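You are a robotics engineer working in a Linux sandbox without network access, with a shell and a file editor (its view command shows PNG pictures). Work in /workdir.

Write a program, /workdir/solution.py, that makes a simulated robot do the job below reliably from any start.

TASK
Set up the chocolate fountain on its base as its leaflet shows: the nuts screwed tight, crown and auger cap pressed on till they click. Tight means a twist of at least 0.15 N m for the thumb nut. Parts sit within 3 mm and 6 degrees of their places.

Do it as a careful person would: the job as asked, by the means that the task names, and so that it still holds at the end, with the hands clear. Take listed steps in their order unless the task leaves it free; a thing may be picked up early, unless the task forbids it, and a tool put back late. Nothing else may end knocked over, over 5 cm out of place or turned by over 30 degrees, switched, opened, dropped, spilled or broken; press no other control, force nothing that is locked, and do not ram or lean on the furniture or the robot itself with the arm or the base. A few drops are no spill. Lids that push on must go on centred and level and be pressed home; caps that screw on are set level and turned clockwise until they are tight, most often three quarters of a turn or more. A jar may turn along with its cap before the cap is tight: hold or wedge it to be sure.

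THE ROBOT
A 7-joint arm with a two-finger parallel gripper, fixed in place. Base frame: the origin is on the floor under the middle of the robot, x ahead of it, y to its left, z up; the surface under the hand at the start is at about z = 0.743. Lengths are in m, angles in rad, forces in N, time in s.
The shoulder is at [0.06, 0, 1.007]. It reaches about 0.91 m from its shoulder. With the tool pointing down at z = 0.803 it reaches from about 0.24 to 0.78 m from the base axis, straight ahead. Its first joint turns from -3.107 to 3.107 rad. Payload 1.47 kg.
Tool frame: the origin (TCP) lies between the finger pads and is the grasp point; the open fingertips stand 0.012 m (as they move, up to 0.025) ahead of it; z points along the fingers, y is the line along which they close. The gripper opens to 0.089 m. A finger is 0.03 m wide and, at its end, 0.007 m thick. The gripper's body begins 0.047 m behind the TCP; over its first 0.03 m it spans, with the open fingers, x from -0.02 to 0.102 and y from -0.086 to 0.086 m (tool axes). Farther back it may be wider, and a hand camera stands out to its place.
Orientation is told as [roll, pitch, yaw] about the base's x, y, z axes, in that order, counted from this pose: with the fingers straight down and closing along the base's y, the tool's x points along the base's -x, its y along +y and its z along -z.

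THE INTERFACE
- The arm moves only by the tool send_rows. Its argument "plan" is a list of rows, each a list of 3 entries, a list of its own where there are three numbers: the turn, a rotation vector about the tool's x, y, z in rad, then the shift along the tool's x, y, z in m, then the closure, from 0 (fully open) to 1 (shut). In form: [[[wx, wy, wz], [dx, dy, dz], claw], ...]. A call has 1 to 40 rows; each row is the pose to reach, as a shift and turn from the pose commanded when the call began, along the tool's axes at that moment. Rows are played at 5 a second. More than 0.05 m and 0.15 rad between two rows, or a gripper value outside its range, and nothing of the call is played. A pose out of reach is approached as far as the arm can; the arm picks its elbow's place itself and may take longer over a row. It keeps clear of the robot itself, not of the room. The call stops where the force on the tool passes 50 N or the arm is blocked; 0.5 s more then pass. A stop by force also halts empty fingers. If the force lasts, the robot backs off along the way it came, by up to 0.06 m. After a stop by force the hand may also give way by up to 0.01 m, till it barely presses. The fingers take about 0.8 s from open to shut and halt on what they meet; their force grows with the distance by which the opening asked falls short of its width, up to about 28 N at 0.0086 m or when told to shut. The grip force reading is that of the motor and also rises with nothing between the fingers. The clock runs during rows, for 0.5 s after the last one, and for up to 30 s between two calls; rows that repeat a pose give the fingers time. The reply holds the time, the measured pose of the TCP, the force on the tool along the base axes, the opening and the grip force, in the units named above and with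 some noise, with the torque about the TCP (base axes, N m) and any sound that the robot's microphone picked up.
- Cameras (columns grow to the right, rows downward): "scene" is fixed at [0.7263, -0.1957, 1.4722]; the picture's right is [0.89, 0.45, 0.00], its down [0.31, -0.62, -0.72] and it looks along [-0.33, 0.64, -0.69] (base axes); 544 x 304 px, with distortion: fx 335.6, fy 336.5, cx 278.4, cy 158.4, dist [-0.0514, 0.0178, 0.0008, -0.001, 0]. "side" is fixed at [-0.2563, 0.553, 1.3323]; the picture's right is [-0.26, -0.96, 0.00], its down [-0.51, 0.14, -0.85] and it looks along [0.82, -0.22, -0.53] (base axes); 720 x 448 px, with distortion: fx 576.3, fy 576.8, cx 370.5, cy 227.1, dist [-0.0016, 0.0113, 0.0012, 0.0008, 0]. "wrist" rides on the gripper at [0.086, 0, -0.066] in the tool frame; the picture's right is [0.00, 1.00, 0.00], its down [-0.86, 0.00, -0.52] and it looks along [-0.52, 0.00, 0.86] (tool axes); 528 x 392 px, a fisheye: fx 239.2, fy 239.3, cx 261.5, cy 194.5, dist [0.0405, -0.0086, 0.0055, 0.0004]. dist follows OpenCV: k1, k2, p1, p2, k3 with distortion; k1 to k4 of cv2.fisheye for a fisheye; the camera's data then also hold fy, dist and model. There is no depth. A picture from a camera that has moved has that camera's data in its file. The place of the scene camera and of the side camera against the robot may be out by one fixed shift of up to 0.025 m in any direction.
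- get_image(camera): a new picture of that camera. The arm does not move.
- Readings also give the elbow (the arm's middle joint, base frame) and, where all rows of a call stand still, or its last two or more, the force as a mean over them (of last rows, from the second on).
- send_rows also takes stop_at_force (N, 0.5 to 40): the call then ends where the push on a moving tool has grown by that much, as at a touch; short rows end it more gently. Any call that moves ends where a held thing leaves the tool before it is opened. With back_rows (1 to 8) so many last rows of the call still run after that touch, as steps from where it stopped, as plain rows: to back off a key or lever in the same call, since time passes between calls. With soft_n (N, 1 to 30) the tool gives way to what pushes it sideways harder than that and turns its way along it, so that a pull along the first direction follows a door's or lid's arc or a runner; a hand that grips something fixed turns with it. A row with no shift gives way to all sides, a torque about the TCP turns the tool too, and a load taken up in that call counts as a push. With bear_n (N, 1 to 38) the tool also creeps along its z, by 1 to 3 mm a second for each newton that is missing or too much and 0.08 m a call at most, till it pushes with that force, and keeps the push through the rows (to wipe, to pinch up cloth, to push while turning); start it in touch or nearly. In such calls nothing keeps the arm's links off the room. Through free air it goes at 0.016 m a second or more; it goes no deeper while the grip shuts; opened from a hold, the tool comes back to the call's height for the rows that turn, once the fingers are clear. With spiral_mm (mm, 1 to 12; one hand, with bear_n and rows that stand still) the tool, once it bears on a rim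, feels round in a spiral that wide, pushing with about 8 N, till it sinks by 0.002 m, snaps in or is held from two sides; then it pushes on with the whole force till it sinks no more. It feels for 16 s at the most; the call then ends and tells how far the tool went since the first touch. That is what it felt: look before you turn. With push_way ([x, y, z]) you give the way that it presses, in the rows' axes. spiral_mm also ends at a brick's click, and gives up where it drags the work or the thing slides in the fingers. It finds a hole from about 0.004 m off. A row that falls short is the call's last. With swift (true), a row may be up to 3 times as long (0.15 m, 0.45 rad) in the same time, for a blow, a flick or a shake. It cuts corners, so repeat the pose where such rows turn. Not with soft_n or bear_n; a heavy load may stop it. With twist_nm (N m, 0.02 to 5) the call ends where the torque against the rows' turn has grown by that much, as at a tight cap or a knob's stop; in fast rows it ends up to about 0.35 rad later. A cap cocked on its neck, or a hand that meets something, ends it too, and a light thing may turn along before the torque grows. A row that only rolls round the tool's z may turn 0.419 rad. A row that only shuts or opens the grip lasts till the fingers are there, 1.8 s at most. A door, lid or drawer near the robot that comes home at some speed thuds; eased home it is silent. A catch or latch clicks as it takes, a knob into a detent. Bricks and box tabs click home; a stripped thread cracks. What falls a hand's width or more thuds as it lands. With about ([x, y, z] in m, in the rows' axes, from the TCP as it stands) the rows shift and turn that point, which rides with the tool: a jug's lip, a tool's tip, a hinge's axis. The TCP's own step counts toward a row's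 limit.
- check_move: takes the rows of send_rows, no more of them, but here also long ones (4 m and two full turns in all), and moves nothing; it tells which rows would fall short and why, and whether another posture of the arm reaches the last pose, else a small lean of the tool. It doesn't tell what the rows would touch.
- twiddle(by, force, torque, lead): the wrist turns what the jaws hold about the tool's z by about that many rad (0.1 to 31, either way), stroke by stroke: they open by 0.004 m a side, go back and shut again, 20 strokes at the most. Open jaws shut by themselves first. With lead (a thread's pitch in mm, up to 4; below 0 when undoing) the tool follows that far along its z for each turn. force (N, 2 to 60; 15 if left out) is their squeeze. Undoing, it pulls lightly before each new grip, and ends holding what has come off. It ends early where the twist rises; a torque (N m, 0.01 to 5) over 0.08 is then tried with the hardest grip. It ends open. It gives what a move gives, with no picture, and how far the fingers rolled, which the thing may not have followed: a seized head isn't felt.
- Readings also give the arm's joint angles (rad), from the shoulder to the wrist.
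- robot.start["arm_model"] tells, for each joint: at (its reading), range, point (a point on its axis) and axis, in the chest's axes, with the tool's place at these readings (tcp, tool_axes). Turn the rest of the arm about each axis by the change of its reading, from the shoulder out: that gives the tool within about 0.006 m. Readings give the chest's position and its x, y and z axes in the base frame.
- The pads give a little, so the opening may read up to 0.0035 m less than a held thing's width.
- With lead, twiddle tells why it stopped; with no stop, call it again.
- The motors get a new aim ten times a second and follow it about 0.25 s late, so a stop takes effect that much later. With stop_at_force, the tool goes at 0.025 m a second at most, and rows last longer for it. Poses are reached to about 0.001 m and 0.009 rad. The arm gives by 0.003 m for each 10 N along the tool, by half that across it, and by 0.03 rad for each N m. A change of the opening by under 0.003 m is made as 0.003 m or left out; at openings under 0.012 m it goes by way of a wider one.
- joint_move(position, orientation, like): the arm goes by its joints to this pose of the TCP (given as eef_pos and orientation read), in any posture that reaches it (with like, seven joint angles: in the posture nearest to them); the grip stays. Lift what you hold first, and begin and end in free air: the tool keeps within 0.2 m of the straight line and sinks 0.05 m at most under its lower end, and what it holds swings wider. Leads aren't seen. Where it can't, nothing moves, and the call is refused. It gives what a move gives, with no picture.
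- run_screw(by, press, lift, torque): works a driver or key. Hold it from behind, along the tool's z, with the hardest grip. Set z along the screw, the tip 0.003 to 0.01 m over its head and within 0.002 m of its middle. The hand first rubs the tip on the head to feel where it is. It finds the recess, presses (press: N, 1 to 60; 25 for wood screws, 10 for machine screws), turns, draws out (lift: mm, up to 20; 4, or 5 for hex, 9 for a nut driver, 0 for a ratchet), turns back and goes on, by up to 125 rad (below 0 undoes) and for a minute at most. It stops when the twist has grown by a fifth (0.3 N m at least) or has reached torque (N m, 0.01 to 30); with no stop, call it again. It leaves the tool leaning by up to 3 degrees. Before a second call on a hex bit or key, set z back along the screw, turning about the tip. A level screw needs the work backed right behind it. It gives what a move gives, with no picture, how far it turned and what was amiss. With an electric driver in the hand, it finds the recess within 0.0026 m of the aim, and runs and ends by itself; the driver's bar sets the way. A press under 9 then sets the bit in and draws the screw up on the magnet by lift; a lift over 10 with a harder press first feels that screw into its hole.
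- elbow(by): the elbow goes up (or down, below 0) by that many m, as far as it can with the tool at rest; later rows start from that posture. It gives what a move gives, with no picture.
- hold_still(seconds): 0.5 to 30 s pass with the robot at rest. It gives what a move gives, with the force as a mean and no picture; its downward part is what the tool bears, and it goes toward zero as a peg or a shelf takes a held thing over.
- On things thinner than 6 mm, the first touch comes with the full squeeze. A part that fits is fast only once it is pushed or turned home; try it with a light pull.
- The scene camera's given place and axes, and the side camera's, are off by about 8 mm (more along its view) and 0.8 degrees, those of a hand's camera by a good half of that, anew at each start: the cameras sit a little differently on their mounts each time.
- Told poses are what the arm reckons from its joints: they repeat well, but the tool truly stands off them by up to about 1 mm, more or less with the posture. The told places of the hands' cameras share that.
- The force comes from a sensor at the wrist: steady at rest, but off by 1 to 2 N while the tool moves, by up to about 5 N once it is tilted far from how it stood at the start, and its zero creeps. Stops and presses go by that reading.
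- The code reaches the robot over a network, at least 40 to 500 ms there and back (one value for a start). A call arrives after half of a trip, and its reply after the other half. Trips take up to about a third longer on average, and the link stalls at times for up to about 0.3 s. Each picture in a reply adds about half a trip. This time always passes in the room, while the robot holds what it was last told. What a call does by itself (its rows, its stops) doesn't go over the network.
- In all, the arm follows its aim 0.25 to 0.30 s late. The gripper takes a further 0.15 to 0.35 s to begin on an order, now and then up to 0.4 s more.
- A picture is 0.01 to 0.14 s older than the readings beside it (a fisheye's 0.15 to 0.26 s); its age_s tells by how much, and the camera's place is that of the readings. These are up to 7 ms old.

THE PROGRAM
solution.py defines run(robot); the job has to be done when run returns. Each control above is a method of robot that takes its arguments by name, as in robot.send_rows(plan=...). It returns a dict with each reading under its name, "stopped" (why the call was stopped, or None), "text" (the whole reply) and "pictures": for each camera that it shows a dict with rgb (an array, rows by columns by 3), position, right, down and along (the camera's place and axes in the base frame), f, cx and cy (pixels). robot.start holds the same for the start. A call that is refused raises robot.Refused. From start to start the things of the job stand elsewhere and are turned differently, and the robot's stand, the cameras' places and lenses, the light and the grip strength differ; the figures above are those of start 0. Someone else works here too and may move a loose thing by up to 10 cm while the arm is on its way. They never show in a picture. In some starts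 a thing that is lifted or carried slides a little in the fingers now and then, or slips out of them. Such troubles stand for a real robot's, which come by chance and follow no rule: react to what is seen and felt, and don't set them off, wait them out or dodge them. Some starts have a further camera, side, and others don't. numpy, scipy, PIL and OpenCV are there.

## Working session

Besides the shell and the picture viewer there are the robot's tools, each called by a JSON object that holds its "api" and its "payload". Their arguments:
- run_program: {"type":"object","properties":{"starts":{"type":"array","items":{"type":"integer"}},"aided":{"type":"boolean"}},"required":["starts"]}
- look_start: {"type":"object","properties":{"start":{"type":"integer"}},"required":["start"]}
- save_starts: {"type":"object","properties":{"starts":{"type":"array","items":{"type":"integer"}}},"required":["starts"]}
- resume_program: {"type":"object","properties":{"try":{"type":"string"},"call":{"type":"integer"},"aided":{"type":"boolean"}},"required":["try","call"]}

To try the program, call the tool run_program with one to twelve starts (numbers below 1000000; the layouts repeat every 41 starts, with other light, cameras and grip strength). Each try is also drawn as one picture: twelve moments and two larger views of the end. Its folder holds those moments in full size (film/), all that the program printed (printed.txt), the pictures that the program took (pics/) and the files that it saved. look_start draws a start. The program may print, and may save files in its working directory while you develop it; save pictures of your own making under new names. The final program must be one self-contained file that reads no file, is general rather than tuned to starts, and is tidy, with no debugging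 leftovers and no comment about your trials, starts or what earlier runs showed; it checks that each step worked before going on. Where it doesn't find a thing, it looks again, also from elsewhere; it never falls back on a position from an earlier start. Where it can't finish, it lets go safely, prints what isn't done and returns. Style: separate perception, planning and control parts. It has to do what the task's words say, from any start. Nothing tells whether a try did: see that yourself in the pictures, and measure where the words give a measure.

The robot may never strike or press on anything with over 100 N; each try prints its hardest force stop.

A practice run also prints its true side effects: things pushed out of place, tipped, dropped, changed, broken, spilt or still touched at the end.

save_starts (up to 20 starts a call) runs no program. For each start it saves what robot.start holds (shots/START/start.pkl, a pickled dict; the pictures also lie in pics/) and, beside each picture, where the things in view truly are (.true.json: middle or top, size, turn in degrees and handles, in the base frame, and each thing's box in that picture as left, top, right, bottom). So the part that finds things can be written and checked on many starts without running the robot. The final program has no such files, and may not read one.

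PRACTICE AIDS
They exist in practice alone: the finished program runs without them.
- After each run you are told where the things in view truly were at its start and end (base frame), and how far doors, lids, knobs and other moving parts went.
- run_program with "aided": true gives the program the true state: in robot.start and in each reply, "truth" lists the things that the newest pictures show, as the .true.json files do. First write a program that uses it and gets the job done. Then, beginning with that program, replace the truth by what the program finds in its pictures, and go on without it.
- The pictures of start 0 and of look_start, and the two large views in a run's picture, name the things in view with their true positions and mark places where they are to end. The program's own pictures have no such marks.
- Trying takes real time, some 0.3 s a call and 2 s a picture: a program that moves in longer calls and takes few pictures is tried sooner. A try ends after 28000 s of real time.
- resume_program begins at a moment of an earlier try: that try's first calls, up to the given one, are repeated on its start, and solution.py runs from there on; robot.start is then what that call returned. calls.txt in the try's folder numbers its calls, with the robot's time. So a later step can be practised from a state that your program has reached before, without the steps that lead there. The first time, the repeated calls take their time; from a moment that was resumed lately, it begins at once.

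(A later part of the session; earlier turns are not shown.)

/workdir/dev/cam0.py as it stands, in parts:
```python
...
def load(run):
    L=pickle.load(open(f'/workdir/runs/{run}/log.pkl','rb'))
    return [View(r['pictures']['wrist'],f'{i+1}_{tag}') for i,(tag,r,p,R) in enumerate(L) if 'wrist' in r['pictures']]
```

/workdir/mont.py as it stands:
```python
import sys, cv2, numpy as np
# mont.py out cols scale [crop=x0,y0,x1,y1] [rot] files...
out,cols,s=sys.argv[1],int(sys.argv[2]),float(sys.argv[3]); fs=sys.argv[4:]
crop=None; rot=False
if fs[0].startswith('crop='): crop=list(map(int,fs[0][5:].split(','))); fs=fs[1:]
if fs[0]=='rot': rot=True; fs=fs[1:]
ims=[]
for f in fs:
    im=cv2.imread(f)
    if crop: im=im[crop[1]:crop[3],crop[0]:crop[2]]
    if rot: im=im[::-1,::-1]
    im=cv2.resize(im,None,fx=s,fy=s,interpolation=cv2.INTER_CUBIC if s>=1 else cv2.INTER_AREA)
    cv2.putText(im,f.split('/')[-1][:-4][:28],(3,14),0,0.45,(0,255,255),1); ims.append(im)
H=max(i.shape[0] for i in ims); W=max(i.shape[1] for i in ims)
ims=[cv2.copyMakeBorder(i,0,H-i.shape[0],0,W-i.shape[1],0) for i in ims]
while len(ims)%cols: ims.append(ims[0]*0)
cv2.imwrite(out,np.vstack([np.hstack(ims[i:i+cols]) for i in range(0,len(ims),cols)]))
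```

{"api": "resume_program", "payload": {"try": "019_start7", "call": 310, "aided": true}}

```text
start 7: the program ran to its end; ended at 645 s after 98 calls; force stops 0; side effects: none; picture: runs/020_start7/film.png
truly, at the start (base frame, m): fountain base middle [0.55, -0.107, 0.791], turned -90.0 degrees; shaft seal middle [0.327, -0.094, 0.748], turned -83.0 degrees; fountain auger middle [0.47, 0.033, 0.824], turned -90.0 degrees; fountain tower middle [0.627, 0.07, 0.822], turned -101.0 degrees; crumb screen middle [0.354, 0.107, 0.755], turned -89.0 degrees; largest tier middle [0.638, -0.314, 0.756], turned -7.0 degrees; large tier middle [0.353, -0.343, 0.756], turned -90.0 degrees; small tier middle [0.488, -0.281, 0.756], turned -160.0 degrees; smallest tier middle [0.356, -0.191, 0.756], turned 10.0 degrees; thumb nut middle [0.427, -0.193, 0.751], turned 62.0 degrees; thumb nut middle [0.468, -0.367, 0.751], turned -59.0 degrees; thumb nut middle [0.462, 0.092, 0.751], turned -126.0 degrees; fountain crown middle [0.394, -0.082, 0.754], turned -83.0 degrees; auger cap middle [0.286, -0.258, 0.757], turned -96.0 degrees
truly, at the end (base frame, m): fountain base middle [0.551, -0.107, 0.791], turned -132.0 degrees; fountain auger middle [0.551, -0.108, 0.906], turned -132.0 degrees; fountain tower middle [0.56, -0.116, 0.894], turned -132.0 degrees; crumb screen middle [0.551, -0.107, 0.827], turned 38.0 degrees; largest tier middle [0.552, -0.108, 0.865], turned -31.0 degrees; large tier middle [0.551, -0.108, 0.894], turned -22.0 degrees; small tier middle [0.488, -0.281, 0.756], turned -160.0 degrees; smallest tier middle [0.356, -0.191, 0.756], turned 10.0 degrees; thumb nut middle [0.504, -0.122, 0.827], turned 1.0 degrees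; thumb nut middle [0.468, -0.367, 0.751], turned -59.0 degrees; thumb nut middle [0.462, 0.092, 0.751], turned -126.0 degrees; fountain crown middle [0.551, -0.108, 0.975], turned -86.0 degrees; auger cap middle [0.551, -0.108, 0.986], turned -30.0 degrees; chocolate fountain leaflet middle [0.861, -0.112, 0.873], turned -90.0 degrees
002, -3.002] F=[-1.2, 0.4, 4.2] T=[-0.05, 0.09, 0.0] w=0.0 g=21.9  
80 dn t=625.5 p=[0.5507, -0.1081, 1.0252] o=[0.0, 0.002, -3.002] F=[-2.1, 0.6, 7.0] T=[-0.04, 0.16, 0.0] w=0.0 g=21.9  
81 dn t=626.6 p=[0.5507, -0.1081, 1.0252] o=[0.0, 0.003, -3.002] F=[-2.4, 1.0, 8.6] T=[-0.08, 0.22, 0.0] w=0.0 g=22.1  
82 dn t=627.6 p=[0.5507, -0.1082, 1.0251] o=[0.0, 0.003, -3.002] F=[-3.4, 1.0, 10.3] T=[-0.05, 0.17, -0.01] w=0.0 g=22.4  
83 dn t=628.7 p=[0.5505, -0.1081, 1.0251] o=[0.002, 0.007, -3.002] F=[-2.8, 0.4, 12.5] T=[-0.09, 0.17, -0.01] w=0.0 g=22.2  
84 dn t=629.7 p=[0.5507, -0.1082, 1.0248] o=[0.0, 0.005, -3.002] F=[-4.1, 1.2, 14.1] T=[-0.07, 0.25, 0.0] w=0.0 g=22.1  
85 dn t=630.8 p=[0.5504, -0.108, 1.0244] o=[0.002, 0.007, -3.002] F=[-5.7, 1.5, 17.7] T=[-0.13, 0.3, -0.03] w=0.0 g=22.0  heard: snap
86 dn t=631.9 p=[0.5503, -0.1078, 1.0241] o=[0.002, 0.005, -3.002] F=[-5.8, 1.7, 17.2] T=[-0.05, 0.31, -0.02] w=0.0 g=21.9  
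87 dn t=633.0 p=[0.5503, -0.1078, 1.0241] o=[0.002, 0.007, -3.002] F=[-7.0, 1.7, 19.8] T=[-0.01, 0.3, -0.02] w=0.0 g=21.8  
88 dn t=634.0 p=[0.5503, -0.1078, 1.0241] o=[0.002, 0.007, -3.002] F=[-7.3, 2.1, 21.7] T=[-0.05, 0.42, -0.02] w=0.0 g=22.0  
89 dn t=635.1 p=[0.5503, -0.1078, 1.0241] o=[0.002, 0.007, -3.002] F=[-8.8, 2.6, 24.6] T=[-0.07, 0.44, -0.03] w=0.0 g=22.0  
90 dn t=636.1 p=[0.5503, -0.1078, 1.024] o=[0.003, 0.009, -3.002] F=[-9.3, 2.5, 25.6] T=[-0.04, 0.47, -0.03] w=0.0 g=22.1  
91 dn t=637.2 p=[0.5504, -0.1078, 1.024] o=[0.003, 0.009, -3.002] F=[-10.6, 3.1, 28.7] T=[-0.08, 0.48, -0.03] w=0.0 g=21.5  
92 dn t=638.3 p=[0.5504, -0.1078, 1.024] o=[0.003, 0.009, -3.002] F=[-10.9, 3.1, 30.1] T=[-0.05, 0.57, -0.02] w=0.0 g=22.0  
93 dn t=639.4 p=[0.5504, -0.1078, 1.024] o=[0.003, 0.01, -3.002] F=[-12.3, 3.1, 33.2] T=[-0.02, 0.59, -0.02] w=0.0 g=22.2  
94 dn t=640.4 p=[0.5504, -0.1078, 1.024] o=[0.005, 0.01, -3.002] F=[-12.8, 3.6, 34.5] T=[-0.07, 0.61, -0.02] w=0.0 g=21.9  
95 dn t=641.5 p=[0.5505, -0.1078, 1.024] o=[0.005, 0.012, -3.002] F=[-14.2, 3.7, 37.6] T=[-0.02, 0.66, -0.02] w=0.0 g=22.2  
96 dn t=642.5 p=[0.5506, -0.1078, 1.024] o=[0.005, 0.012, -3.002] F=[-14.6, 3.8, 38.9] T=[-0.02, 0.68, -0.03] w=0.0 g=22.1  
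97  t=644.4 p=[0.5505, -0.1075, 1.0651] o=[-0.001, 0.0, -3.002] F=[0.3, 0.4, -0.1] T=[-0.08, 0.07, -0.02] w=0.0624 g=0.0  
      fountain auger [0.551, -0.108, 0.906] -132.0 0 [0.825, 0.987]
      fountain crown [0.551, -0.108, 0.975] -86.0 0 [0.964, 0.986]
      auger cap [0.551, -0.108, 0.986] -30.0 0 [0.972, 1.0]
```

```bash
cd /workdir && cut -c1-175 runs/020_start7/printed.txt | sed 's/ o=\[[^]]*\]//; s/ T=\[[^]]*\]//' | head -75; python3 mont.py tmp/a.png 4 1.5 crop=130,110,400,330 runs/020_start7/x_*.png
```

```text
1  t=526.4 p=[0.5523, -0.1072, 0.979] F=[3.5, 3.4, 2.8] w=0.0551 g=26.4  
2 grip t=528.3 p=[0.5525, -0.1071, 0.9791] F=[-0.1, 0.3, 0.1] w=0.0699 g=0.1  
3  t=529.7 p=[0.5504, -0.1085, 1.0258] F=[-0.3, 0.6, 0.0] w=0.0699 g=0.1  
4  t=531.4 p=[0.5505, -0.1076, 1.0142] F=[-0.1, 0.1, 0.1] w=0.046 g=0.1  
      fountain crown [0.551, -0.108, 0.976] -85.0 0 [0.965, 0.987]
6 dn t=532.7 p=[0.5507, -0.1076, 1.0128] F=[0.1, 0.0, 0.1] w=0.046 g=0.1  
7 dn t=533.8 p=[0.5506, -0.1076, 1.0117] F=[-0.1, 0.3, 0.1] w=0.046 g=0.2  
8 dn t=534.8 p=[0.5505, -0.1074, 1.0102] F=[0.0, 0.4, 0.9] w=0.0463 g=0.3  
9 dn t=535.9 p=[0.5507, -0.1074, 1.0102] F=[-0.6, 0.4, 3.1] w=0.0463 g=0.0  
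10 dn t=537.0 p=[0.5509, -0.1074, 1.0102] F=[-1.2, 0.5, 5.0] w=0.0463 g=0.7  
11 dn t=538.0 p=[0.551, -0.1073, 1.0101] F=[-2.3, 0.7, 7.6] w=0.0463 g=0.5  
12 dn t=539.1 p=[0.5512, -0.1076, 1.0099] F=[-3.5, 1.0, 9.1] w=0.0468 g=1.4  
13 dn t=540.9 p=[0.5519, -0.1073, 1.0095] F=[-0.9, 0.6, 10.8] w=0.0476 g=1.7  
14 dn t=542.9 p=[0.5522, -0.108, 1.009] F=[-1.3, 1.1, 11.8] w=0.0489 g=2.7  
15 dn t=544.0 p=[0.5521, -0.1079, 1.0101] F=[-2.7, 0.6, 15.3] w=0.0432 g=2.3  
16 dn t=545.0 p=[0.5522, -0.1081, 1.0101] F=[-3.3, 0.8, 16.5] w=0.0437 g=3.6  
17 dn t=546.1 p=[0.5522, -0.1083, 1.0099] F=[-4.2, 0.9, 18.3] w=0.0437 g=4.0  
18 dn t=547.2 p=[0.5522, -0.109, 1.0098] F=[-5.4, 0.6, 21.0] w=0.0439 g=4.4  
19 dn t=548.3 p=[0.5522, -0.1087, 1.0097] F=[-6.4, 0.1, 22.4] w=0.0439 g=5.0  
20 dn t=549.8 p=[0.5515, -0.108, 1.0096] F=[-1.1, 0.4, 3.4] w=0.0421 g=0.6 stopped in row 2: the held thing left the tool; the co
21 dn t=550.9 p=[0.552, -0.1084, 1.0091] F=[-2.2, -0.4, 4.0] w=0.0455 g=0.2  
22 dn t=552.0 p=[0.552, -0.1084, 1.0091] F=[-3.2, -0.5, 6.0] w=0.046 g=1.2  
23 dn t=553.1 p=[0.552, -0.1083, 1.009] F=[-4.6, -0.1, 8.7] w=0.0463 g=1.6  
24 dn t=554.1 p=[0.552, -0.1082, 1.0089] F=[-5.0, 0.2, 10.2] w=0.0463 g=1.3  
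25 dn t=555.2 p=[0.552, -0.1081, 1.0089] F=[-6.4, 0.4, 13.1] w=0.0468 g=2.6  
26 dn t=556.2 p=[0.552, -0.1081, 1.0088] F=[-7.1, 0.5, 14.5] w=0.0468 g=3.4  
27 dn t=558.8 p=[0.5523, -0.1078, 1.0077] F=[-7.0, 1.2, 15.9] w=0.0504 g=4.3  
28 dn t=560.9 p=[0.5528, -0.1083, 1.0091] F=[-6.5, 1.5, 20.2] w=0.0432 g=4.1  
29 dn t=562.5 p=[0.5529, -0.1079, 1.01] F=[-5.9, 0.7, 20.4] w=0.0377 g=0.6  
30 dn t=563.5 p=[0.553, -0.1081, 1.0082] F=[-8.9, 1.8, 22.8] w=0.046 g=6.0  
31 dn t=565.1 p=[0.553, -0.108, 1.0058] F=[-8.9, 2.1, 22.6] w=0.0549 g=10.0  
32 dn t=566.8 p=[0.5529, -0.1079, 1.0078] F=[-10.6, 2.1, 27.6] w=0.0476 g=7.5  
33 dn t=568.6 p=[0.5534, -0.1081, 1.0098] F=[-8.0, 1.7, 30.7] w=0.0385 g=5.3  
34 dn t=570.4 p=[0.5533, -0.1079, 1.006] F=[-7.5, 2.3, 28.2] w=0.0525 g=10.5  
35 dn t=572.0 p=[0.5534, -0.1082, 1.0078] F=[-10.6, 3.1, 34.0] w=0.0463 g=10.4  
      fountain base [0.551, -0.107, 0.791] -132.0 0 [0.743, 0.84]
      fountain crown [0.551, -0.108, 0.975] -86.0 0 [0.964, 0.986]
37  t=573.3 p=[0.551, -0.108, 1.064] F=[-0.3, 0.5, -0.4] w=0.0455 g=0.1 stopped in row 3: the held thing left the tool; the com
38 travel t=578.4 p=[0.2858, -0.2578, 0.7801] F=[0.2, 0.5, -0.1] w=0.0455 g=0.1  
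40 grip t=580.3 p=[0.2857, -0.2576, 0.78] F=[0.3, 0.6, -0.1] w=0.0255 g=27.5  
      auger cap [0.286, -0.258, 0.757] -96.0 0 [0.743, 0.771]
42 travel t=585.6 p=[0.5505, -0.1074, 1.0281] F=[0.3, 0.5, -0.5] w=0.0255 g=27.5  
      auger cap [0.55, -0.108, 1.005] -30.0 0 [0.991, 1.019]
44 dn t=586.8 p=[0.5509, -0.1076, 1.026] F=[0.3, 0.5, -0.4] w=0.0255 g=27.8  
45 dn t=587.9 p=[0.5507, -0.1073, 1.0249] F=[0.4, 0.1, -0.1] w=0.0255 g=28.0  
46 dn t=588.9 p=[0.5505, -0.1075, 1.0238] F=[0.0, 0.3, -0.4] w=0.0255 g=27.9  
47 dn t=590.0 p=[0.5507, -0.1076, 1.0218] F=[0.2, 0.2, -0.2] w=0.0255 g=28.1  
48 dn t=591.1 p=[0.5505, -0.1074, 1.0206] F=[0.2, 0.1, -0.4] w=0.0255 g=28.2  
49 dn t=592.2 p=[0.5507, -0.1074, 1.0186] F=[0.3, 0.6, -0.4] w=0.0255 g=28.5  
50 dn t=593.2 p=[0.5506, -0.1074, 1.0176] F=[0.4, 0.5, -0.2] w=0.0255 g=28.1  
51 dn t=594.3 p=[0.5507, -0.1074, 1.0157] F=[0.2, 0.3, -0.5] w=0.0255 g=27.8  
52 dn t=595.4 p=[0.5504, -0.1077, 1.0145] F=[0.2, -0.1, -0.3] w=0.0255 g=27.6  
53 dn t=596.5 p=[0.5504, -0.1076, 1.0132] F=[0.1, 0.0, -0.1] w=0.0255 g=27.6  
54 dn t=597.5 p=[0.551, -0.1072, 1.0112] F=[1.4, 1.2, -0.3] w=0.0255 g=28.2  
55 dn t=598.6 p=[0.551, -0.1073, 1.0103] F=[1.3, 0.8, 0.1] w=0.0255 g=28.0  
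56 dn t=599.6 p=[0.5512, -0.1074, 1.0101] F=[0.0, 0.7, 3.1] w=0.0255 g=28.3  
57 dn t=600.7 p=[0.551, -0.1075, 1.01] F=[0.8, 1.5, 4.2] w=0.0255 g=28.1  
58 dn t=601.7 p=[0.5512, -0.1074, 1.01] F=[-0.7, 1.3, 5.7] w=0.0255 g=27.2  
59 dn t=602.8 p=[0.5512, -0.1074, 1.01] F=[-0.9, 1.8, 8.4] w=0.0255 g=27.7  
60 dn t=603.9 p=[0.5513, -0.1074, 1.0099] F=[-1.2, 2.0, 9.9] w=0.0255 g=28.2  
61 dn t=604.9 p=[0.5513, -0.1073, 1.0099] F=[-2.9, 2.6, 12.7] w=0.0255 g=27.7  
      fountain base [0.551, -0.107, 0.791] -132.0 0 [0.743, 0.84]
      fountain auger [0.551, -0.108, 0.906] -132.0 0 [0.825, 0.987]
      auger cap [0.551, -0.108, 0.987] -30.0 0 [0.973, 1.001]
63  t=606.2 p=[0.5511, -0.1075, 1.0101] F=[0.6, 1.3, 3.2] w=0.0255 g=27.7  
64 grip t=607.9 p=[0.5512, -0.1079, 1.0097] F=[0.0, 0.5, 2.8] w=0.0395 g=0.0  
65  t=608.9 p=[0.5507, -0.1077, 1.0397] F=[0.1, 0.2, -0.6] w=0.0395 g=0.1  
      fountain auger [0.551, -0.108, 0.906] -132.0 0 [0.825, 0.987]
      auger cap [0.551, -0.108, 0.987] -30.0 0 [0.973, 1.001]
67 grip t=610.8 p=[0.5507, -0.1077, 1.0399] F=[0.4, 0.0, -0.4] w=0.0016 g=0.1  
68 dn t=611.9 p=[0.5508, -0.1078, 1.0388] F=[0.3, 0.3, -0.4] w=0.0016 g=0.0  
69 dn t=613.0 p=[0.5508, -0.108, 1.0364] F=[0.3, 0.2, -0.2] w=0.0016 g=0.2  
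70 dn t=614.0 p=[0.5509, -0.108, 1.0356] F=[0.4, 0.3, -0.2] w=0.0016 g=0.1  
71 dn t=615.2 p=[0.5507, -0.1078, 1.0346] F=[0.2, 0.1, -0.2] w=0.0016 g=0.1  
72 dn t=616.3 p=[0.5503, -0.1072, 1.0323] F=[0.1, 0.3, -0.3] w=0.0016 g=0.2  
```

View /workdir/tmp/a.png

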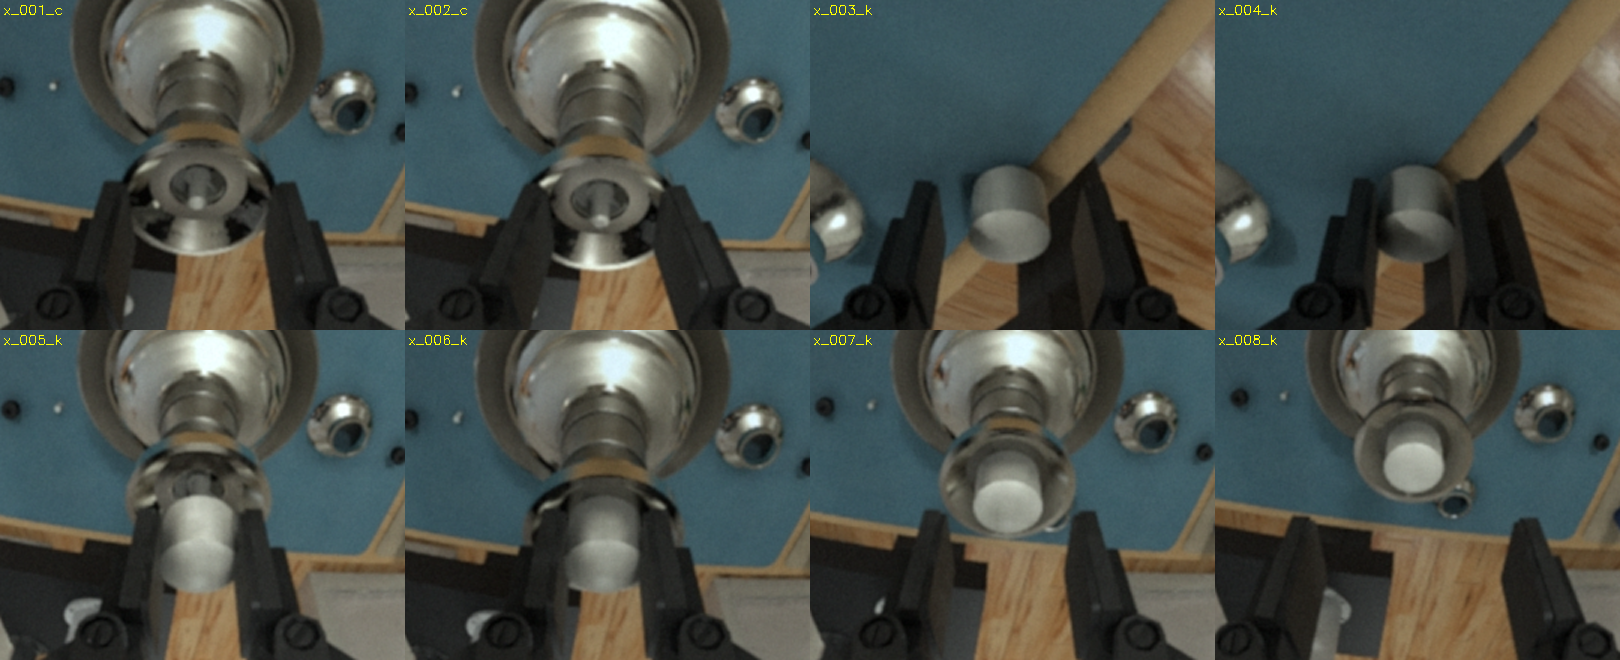

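```bash
cd /workdir && grep -n heard runs/0{19,20,11,09,08,07}_*/printed.txt | cut -c1-250; cat > dev/kin0.py <<'EOF'
import numpy as np,pickle,glob
from scipy.spatial.transform import Rotation as Rot
from scipy.optimize import least_squares
np.set_printoptions(suppress=True,linewidth=200,precision=4)
def fk(m,q,chest):
    R=np.eye(3); t=np.zeros(3); A=[];P=[]
    for i in range(7):
        a=R@np.array(m['axis'][i]); p=R@np.array(m['point'][i])+t; A.append(a);P.append(p)
        Q=Rot.from_rotvec(a/np.linalg.norm(a)*(q[i]-m['at'][i])).as_matrix(); R=Q@R; t=Q@(t-p)+p
    return R@np.array(m['tcp'])+t+chest,R@np.array(m['tool_axes']).T,np.array(A),np.array(P)+chest
if __name__=='__main__':
    s=pickle.load(open('/workdir/shots/7/start.pkl','rb')); m=s['arm_model']; ch=np.array(s['chest position'])
    p,R,A,P=fk(m,np.zeros(7),ch); print(p,R,A,P,sep='\n')
    rows=[]
    for f,rng in (('019_start7',None),('020_start7',None),('016_start7',None),('012_start7',None)):
        for cp,cR,kw,r in pickle.load(open(f'/workdir/runs/{f}/calls.pkl','rb')):
            q=np.array(r['joint angles']); p,R,A,P=fk(m,q,ch); pm=np.array(r['eef_pos']); Rm=Rot.from_euler('xyz',r['orientation']).as_matrix()@np.diag([-1.,1,-1])
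            J=np.r_[np.cross(A,p-P).T,A.T]; w=np.r_[r['wrist_force'],r['torque']]
            d=np.r_[pm-cp,Rot.from_matrix(Rm@cR.T).as_rotvec()]
            if abs(w[2])>4 and not r['stopped'] and not (f=='020_start7' and r['time_s']<575): rows.append((J,w,d,f,r['time_s'],p-pm))
    def res(c): return np.concatenate([(J@(c*(J.T@w))-d)/np.r_[[.0005]*3,[.003]*3] for J,w,d,*_ in rows])
    o=least_squares(res,np.ones(7)*1e-3,loss='soft_l1',x_scale=1e-3); print(o.x*1e3,np.std(res(o.x)))
    for J,w,d,f,t,e in rows[::4]: print(f,t,w,d*1e3,(J@(o.x*(J.T@w))-d)*1e3,e*1e3)
EOF
python3 dev/kin0.py
```

```text
runs/020_start7/printed.txt:20:20 dn t=549.8 p=[0.5515, -0.108, 1.0096] o=[0.002, 0.002, -3.005] F=[-1.1, 0.4, 3.4] T=[-0.02, 0.09, 0.0] w=0.0421 g=0.6 stopped in row 2: the held thing left the tool; the commande heard: snap
runs/020_start7/printed.txt:88:85 dn t=630.8 p=[0.5504, -0.108, 1.0244] o=[0.002, 0.007, -3.002] F=[-5.7, 1.5, 17.7] T=[-0.13, 0.3, -0.03] w=0.0 g=22.0  heard: snap
[-0.0408 -0.0001  1.8895]
[[-1.     -0.0001  0.0001]
 [ 0.0001 -1.     -0.0002]
 [ 0.0001 -0.0002  1.    ]]
[[ 0.      0.      1.    ]
 [ 0.0001  1.      0.    ]
 [ 0.0001 -0.      1.    ]
 [-0.      1.      0.0001]
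 [ 0.0001 -0.0001  1.    ]
 [ 0.      1.      0.0002]
 [ 0.0001 -0.0002  1.    ]]
[[ 0.0601  0.      1.0072]
 [ 0.0601  0.      1.0072]
 [ 0.0601  0.      1.3002]
 [ 0.1126 -0.      1.3002]
 [ 0.0352 -0.0001  1.6427]
 [ 0.0352 -0.0001  1.6427]
 [-0.0408 -0.0001  1.7397]]
[-0.8981  2.5829  2.1257  0.2934 -2.0681  0.0146 36.5064] 2.9799100893141857
019_start7 498.9 [-1.1   3.    5.1   0.01  0.06  0.01] [ 0.9     0.6     4.3306 -2.2687 -5.3715  1.5851] [-0.5522 -0.0489 -0.9222  0.0886 -1.1746  0.8454] [-0.1936 -0.5121 -0.5509]
019_start7 503.1 [-3.6   3.6  11.2   0.06  0.14  0.02] [  1.       0.6      8.2306  -4.3852 -11.7375   3.5596] [-0.4199 -0.084  -0.7517  0.4472 -2.7681 -0.7018] [ 0.9657 -0.376   0.5973]
019_start7 507.5 [-5.3   4.2  15.8   0.    0.07  0.03] [  1.4      0.5     11.2306  -4.9586 -14.8462   2.5436] [-0.5765  0.0392 -0.4932 -0.3187 -6.0692  0.8413] [ 0.4583 -0.2537  0.2542]
019_start7 511.8 [-4.5   4.7  16.    0.05  0.04  0.02] [  2.       0.5     12.2306  -4.6769 -16.8263   2.5366] [-1.0312  0.1474 -1.2998 -0.9313 -4.4058  1.0084] [ 0.3685 -0.3667 -0.8648]
019_start7 516.1 [-1.3   4.7  16.1  -0.04  0.08 -0.01] [  2.9      0.5     12.1306  -6.2344 -20.0779   2.5071] [-1.7328  0.2872 -0.9495  0.554  -1.6755  0.4311] [0.3292 0.4756 0.02  ]
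019_start7 520.3 [-1.3   4.5  15.9  -0.03  0.04  0.01] [  2.7      0.6     12.2306  -5.526  -17.9571   2.5246] [-1.4592  0.1431 -1.1672 -0.045  -3.596   1.0177] [ 0.0776  0.0772 -0.1134]
019_start7 524.6 [-1.1   4.5  15.5  -0.03  0.06  0.  ] [  3.3      0.4     11.8306  -5.526  -17.9571   2.5246] [-1.9881  0.3459 -1.045   0.1156 -3.0278  0.6927] [ 0.3193  0.0976 -0.1615]
020_start7 602.8 [-0.9   1.8   8.4  -0.01  0.09 -0.01] [ 0.7     0.4     6.      2.3985 -2.692  -0.4043] [-0.3993 -0.1372 -0.2471 -4.8282 -8.6314  1.1438] [ 0.1161 -0.387  -0.4904]
020_start7 625.5 [-2.1   0.6   7.   -0.04  0.16  0.  ] [ 0.2    -0.3     4.7     0.2787 -1.9805 -0.4073] [-0.1713  0.3264 -0.0146 -1.7988 -7.3377  0.4228] [-0.1933 -0.3614 -0.2693]
020_start7 629.7 [-4.1   1.2  14.1  -0.07  0.25  0.  ] [ 0.2    -0.4    10.3     0.6967 -4.9512 -0.4073] [ -0.122    0.4444  -0.7611  -3.8492 -14.0045   0.4818] [-0.0649 -0.3003 -0.6925]
020_start7 634.0 [-7.3   2.1  21.7  -0.05  0.42 -0.02] [-0.2     0.     15.6    -1.0051 -7.2104 -0.4143] [  0.3131   0.051   -1.011   -3.8689 -21.7562  -0.1446] [ 0.3944  0.303  -0.7404]
020_start7 638.3 [-10.9    3.1   30.1   -0.05   0.57  -0.02] [-0.1     0.     21.5    -1.7166 -9.3302 -0.4208] [  0.2185   0.0829  -1.1746  -5.0748 -30.9403   0.0242] [ 1.0801 -0.3141 -0.0253]
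020_start7 642.5 [-14.6    3.8   38.9   -0.02   0.68  -0.03] [  0.1      0.      27.5     -3.2791 -12.5796  -0.4373] [  0.0794   0.0136  -1.1994  -5.5076 -39.5327  -0.444 ] [ 0.8028 -0.3025 -1.0758]
016_start7 358.7 [  1.6   -0.2  -13.7   -0.1   -0.14   0.01] [-0.2     0.8    -5.4     3.4589 -1.0179  3.5956] [-0.784  -0.5195 -3.8638  0.5191 19.3032 -3.1472] [-0.1162 -0.2252  0.9678]
016_start7 362.9 [ -1.7    0.8  -17.3   -0.11   0.    -0.01] [-1.9     1.1    -6.8     5.7919  4.9451  3.5821] [ 0.5588 -0.6791 -5.3692 -0.5751 19.2353 -3.7587] [-0.2107 -0.6266  0.0972]
016_start7 367.3 [  0.     0.2  -21.1   -0.16  -0.08   0.  ] [-1.4     1.3    -9.9     3.5851  5.3054  3.5826] [-0.1252 -0.8797 -4.6993  2.6892 23.615  -3.5737] [0.2753 0.096  0.7229]
016_start7 373.9 [  0.7    1.4  -16.6   -0.1    0.02   0.08] [-0.7     0.8    -5.5     4.3272  3.9084  8.3998] [-0.3203 -0.1185 -6.0668 -0.0947 19.1543 -4.329 ] [-0.6536  0.3356 -0.3057]
016_start7 382.1 [-10.3    2.9   14.5   -0.12   0.27  -0.09] [-0.1     0.5    12.2    -0.4927 -4.2139 -3.5881] [  0.6969  -0.5181  -3.0544  -2.3504 -13.8939   0.4782] [ 0.6185 -0.1805 -0.3813]
```

```bash
cd /workdir
python3 - <<'EOF'
import json,glob,pickle,numpy as np
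for s in range(30):
    st=pickle.load(open(f'shots/{s}/start.pkl','rb'))
    T=[t for f in glob.glob(f'shots/{s}/pics/*.true.json') for t in json.load(open(f))['things']]
    b=[t for t in T if t['name']=='fountain base'][0]
    print(s,b['foot_top_z'],st['chest position'],st['arm_model']['point'][0],st['eef_pos'],sorted({t['name'] for t in T if not any(k in t['name'] for k in('fountain','tier','nut','seal','screen','cap'))}))
EOF
cat dev/t2.py | head -50; python3 mont.py tmp/a.png 3 1.1 crop=0,150,528,392 runs/005_start0/x_00[789]*.png runs/005_start0/x_01[01]*.png runs/020_start7/x_001*.png
```

```text
0 [0.743, 0.84] [-0.0, 0.0, 1.007] [0.06, 0.0, 0.0] [0.4496, 0.2732, 1.0703] ['lantern cell']
1 [0.743, 0.84] [0.0, -0.0, 1.0068] [0.06, 0.0, 0.0] [0.1735, 0.3796, 1.0289] []
2 [0.743, 0.84] [0.0001, -0.0001, 1.0071] [0.06, 0.0, 0.0] [0.2192, 0.4606, 1.0668] []
3 [0.743, 0.84] [0.0, 0.0001, 1.0069] [0.06, 0.0, 0.0] [0.4134, -0.3384, 1.0454] ['lantern cell']
4 [0.743, 0.84] [-0.0, -0.0001, 1.0068] [0.06, 0.0, 0.0] [0.3989, -0.2343, 1.0398] ['lantern cell']
5 [0.743, 0.84] [0.0001, -0.0001, 1.0069] [0.06, 0.0, 0.0] [0.3442, 0.2016, 1.1137] []
6 [0.743, 0.84] [0.0001, -0.0, 1.007] [0.06, 0.0, 0.0] [0.4301, 0.252, 1.0345] ['lantern cell']
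7 [0.743, 0.84] [0.0001, -0.0, 1.0072] [0.06, 0.0, 0.0] [0.3753, 0.1103, 1.1165] []
8 [0.743, 0.84] [-0.0001, -0.0001, 1.0072] [0.06, 0.0, 0.0] [0.3779, -0.2674, 1.1209] ['lantern cell']
9 [0.743, 0.84] [0.0001, 0.0001, 1.007] [0.06, 0.0, 0.0] [0.3763, -0.2119, 1.0927] []
10 [0.743, 0.84] [0.0, 0.0001, 1.007] [0.06, 0.0, 0.0] [0.4289, 0.3192, 1.0475] []
11 [0.743, 0.84] [0.0001, 0.0001, 1.0069] [0.06, 0.0, 0.0] [0.4219, 0.3277, 1.0672] []
12 [0.743, 0.84] [0.0, -0.0001, 1.007] [0.06, 0.0, 0.0] [0.4249, 0.0227, 1.084] ['lantern cell']
13 [0.743, 0.84] [-0.0001, 0.0001, 1.007] [0.06, 0.0, 0.0] [0.1631, 0.3214, 1.0762] []
14 [0.743, 0.84] [0.0, 0.0001, 1.007] [0.06, 0.0, 0.0] [0.2536, 0.3864, 1.1129] []
15 [0.743, 0.84] [-0.0, -0.0002, 1.0068] [0.06, 0.0, 0.0] [0.4021, 0.2294, 1.0744] []
16 [0.743, 0.84] [-0.0001, 0.0002, 1.0071] [0.06, 0.0, 0.0] [0.3878, 0.252, 1.0818] []
17 [0.743, 0.84] [0.0001, -0.0002, 1.0071] [0.06, 0.0, 0.0] [0.163, 0.352, 1.059] []
18 [0.743, 0.84] [-0.0, -0.0, 1.0069] [0.06, 0.0, 0.0] [0.2612, 0.3273, 1.0443] []
19 [0.743, 0.84] [0.0003, 0.0002, 1.0069] [0.06, 0.0, 0.0] [0.4375, -0.3064, 1.0347] ['lantern cell']
20 [0.743, 0.84] [0.0001, -0.0, 1.007] [0.06, 0.0, 0.0] [0.455, 0.085, 1.0277] []
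21 [0.743, 0.84] [0.0, -0.0001, 1.0069] [0.06, 0.0, 0.0] [0.411, -0.1715, 1.0344] ['lantern cell']
22 [0.743, 0.84] [0.0, 0.0001, 1.007] [0.06, 0.0, 0.0] [0.4519, 0.0985, 1.0485] ['lantern cell']
23 [0.743, 0.84] [0.0001, 0.0, 1.007] [0.06, 0.0, 0.0] [0.3486, 0.3196, 1.115] []
24 [0.743, 0.84] [0.0, 0.0001, 1.0071] [0.06, 0.0, 0.0] [0.4064, 0.3218, 1.0731] []
25 [0.743, 0.84] [-0.0001, 0.0001, 1.007] [0.06, 0.0, 0.0] [0.3889, 0.0451, 1.0981] ['lantern cell']
26 [0.743, 0.84] [0.0001, 0.0003, 1.0072] [0.06, 0.0, 0.0] [0.3517, 0.1984, 1.1153] []
27 [0.743, 0.84] [-0.0002, 0.0001, 1.0068] [0.06, 0.0, 0.0] [0.2675, 0.3906, 1.0392] []
28 [0.743, 0.84] [-0.0, -0.0, 1.0068] [0.06, 0.0, 0.0] [0.3836, -0.2585, 1.1051] ['lantern cell']
29 [0.743, 0.84] [-0.0001, -0.0002, 1.0069] [0.06, 0.0, 0.0] [0.4198, 0.0099, 1.1211] []
from circ0 import *
from scipy.ndimage import maximum_filter
x=np.load('/workdir/tmp/q_006_start0.npy')[:6]
V=load('005_start0')[5:]+load('006_start0')[:19]+load('004_start0')
for v in V:
    v.set(x); im=cv2.GaussianBlur((v.rgb/255.).astype(np.float32)**0.8,(0,0),0.5)
    v.gx=cv2.Sobel(im,cv2.CV_32F,1,0)/8; v.gy=cv2.Sobel(im,cv2.CV_32F,0,1)/8
def score(Vs,c,r,z,n=48):
    a=np.arange(n)*2*np.pi/n; r=np.asarray(r).ravel()[:,None]; z=np.asarray(z).ravel()[:,None]; c=np.asarray(c).reshape(-1,2)
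    P=np.stack(np.broadcast_arrays(c[:,:1]+r*np.cos(a),c[:,1:]+r*np.sin(a),z+0*a),-1); T=np.c_[-np.sin(a),np.cos(a),0*a]; S=0;W=0
    for v in Vs:
        uv=v.proj(P); t=v.proj(P+1e-4*T)-uv; t/=np.linalg.norm(t,axis=-1,keepdims=True); u=uv.astype(np.float32)
        gx=cv2.remap(v.gx,u[...,0],u[...,1],cv2.INTER_LINEAR); gy=cv2.remap(v.gy,u[...,0],u[...,1],cv2.INTER_LINEAR)
        g=np.linalg.norm(gx*t[...,1:]-gy*t[...,:1],axis=-1)-np.linalg.norm(gx*t[...,:1]+gy*t[...,1:],axis=-1)
        w=1/np.linalg.norm(v.p-P.mean((0,1)))**3
        S=S+w*(np.tanh(g/0.12)*free(uv)).mean(1); W+=w
    return S/W
if __name__=='__main__':
  ims=[]
  for name,c,r0,z0,rmax,zr in [('seal',(.325,.567),.011,.753,.016,(.738,.762)),('nut',(.369,.546),.011,.759,.016,(.738,.766)),('cap',(.316,.31),.013,.771,.018,(.738,.778)),('crown',(.369,.379),.028,.765,.034,(.738,.775)),('t4',(.435,.287),.0205,.77,.04,(.738,.778)),('t3',(.584,.27),.023,.77,.048,(.738,.778)),('t2',(.508,.165),.0255,.77,.056,(.738,.778)),('t1',(.712,.314),.028,.77,.066,(.738,.778)),('screen',(.258,.471),.0695,.767,.076,(.738,.778)),('tower',(.427,.649),.0175,.901,.035,(.74,.91)),('auger',(.38,.497),.004,.905,.018,(.86,.912)),('base',(.5362,.4488),.0708,.815,.1,(.805,.85))]:
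    c=np.array(c); C=np.r_[c,z0]
    Vs=sorted([v for v in V if free(v.proj(C))],key=lambda v:np.linalg.norm(v.p-C))[:8]
    best=None
    g=np.arange(-.0025,.0026,.00025); G=np.stack(np.meshgrid(g,g,np.arange(-.003,.0031,.0005)),-1).reshape(-1,3)
    s=score(Vs,c+G[:,:2],r0+G[:,2],z0+0*G[:,0]); c=c+G[s.argmax(),:2]
    r=np.arange(.001,rmax,.00025); z=np.arange(zr[1],zr[0],-.0005); R,Z=np.meshgrid(r,z)
    S=np.concatenate([score(Vs,c,a,b) for a,b in zip(np.array_split(R.ravel(),8),np.array_split(Z.ravel(),8))]).reshape(R.shape)
    pk=np.argwhere((S==maximum_filter(S,(9,7)))&(S>0.12)); pk=sorted(pk,key=lambda p:-S[tuple(p)])[:12]
    print(name,np.round(c,4),[(round(R[tuple(p)]*1000,1),round((Z[tuple(p)]-(.743 if name!='base' else .815))*1000,1),round(S[tuple(p)],2)) for p in pk])
```

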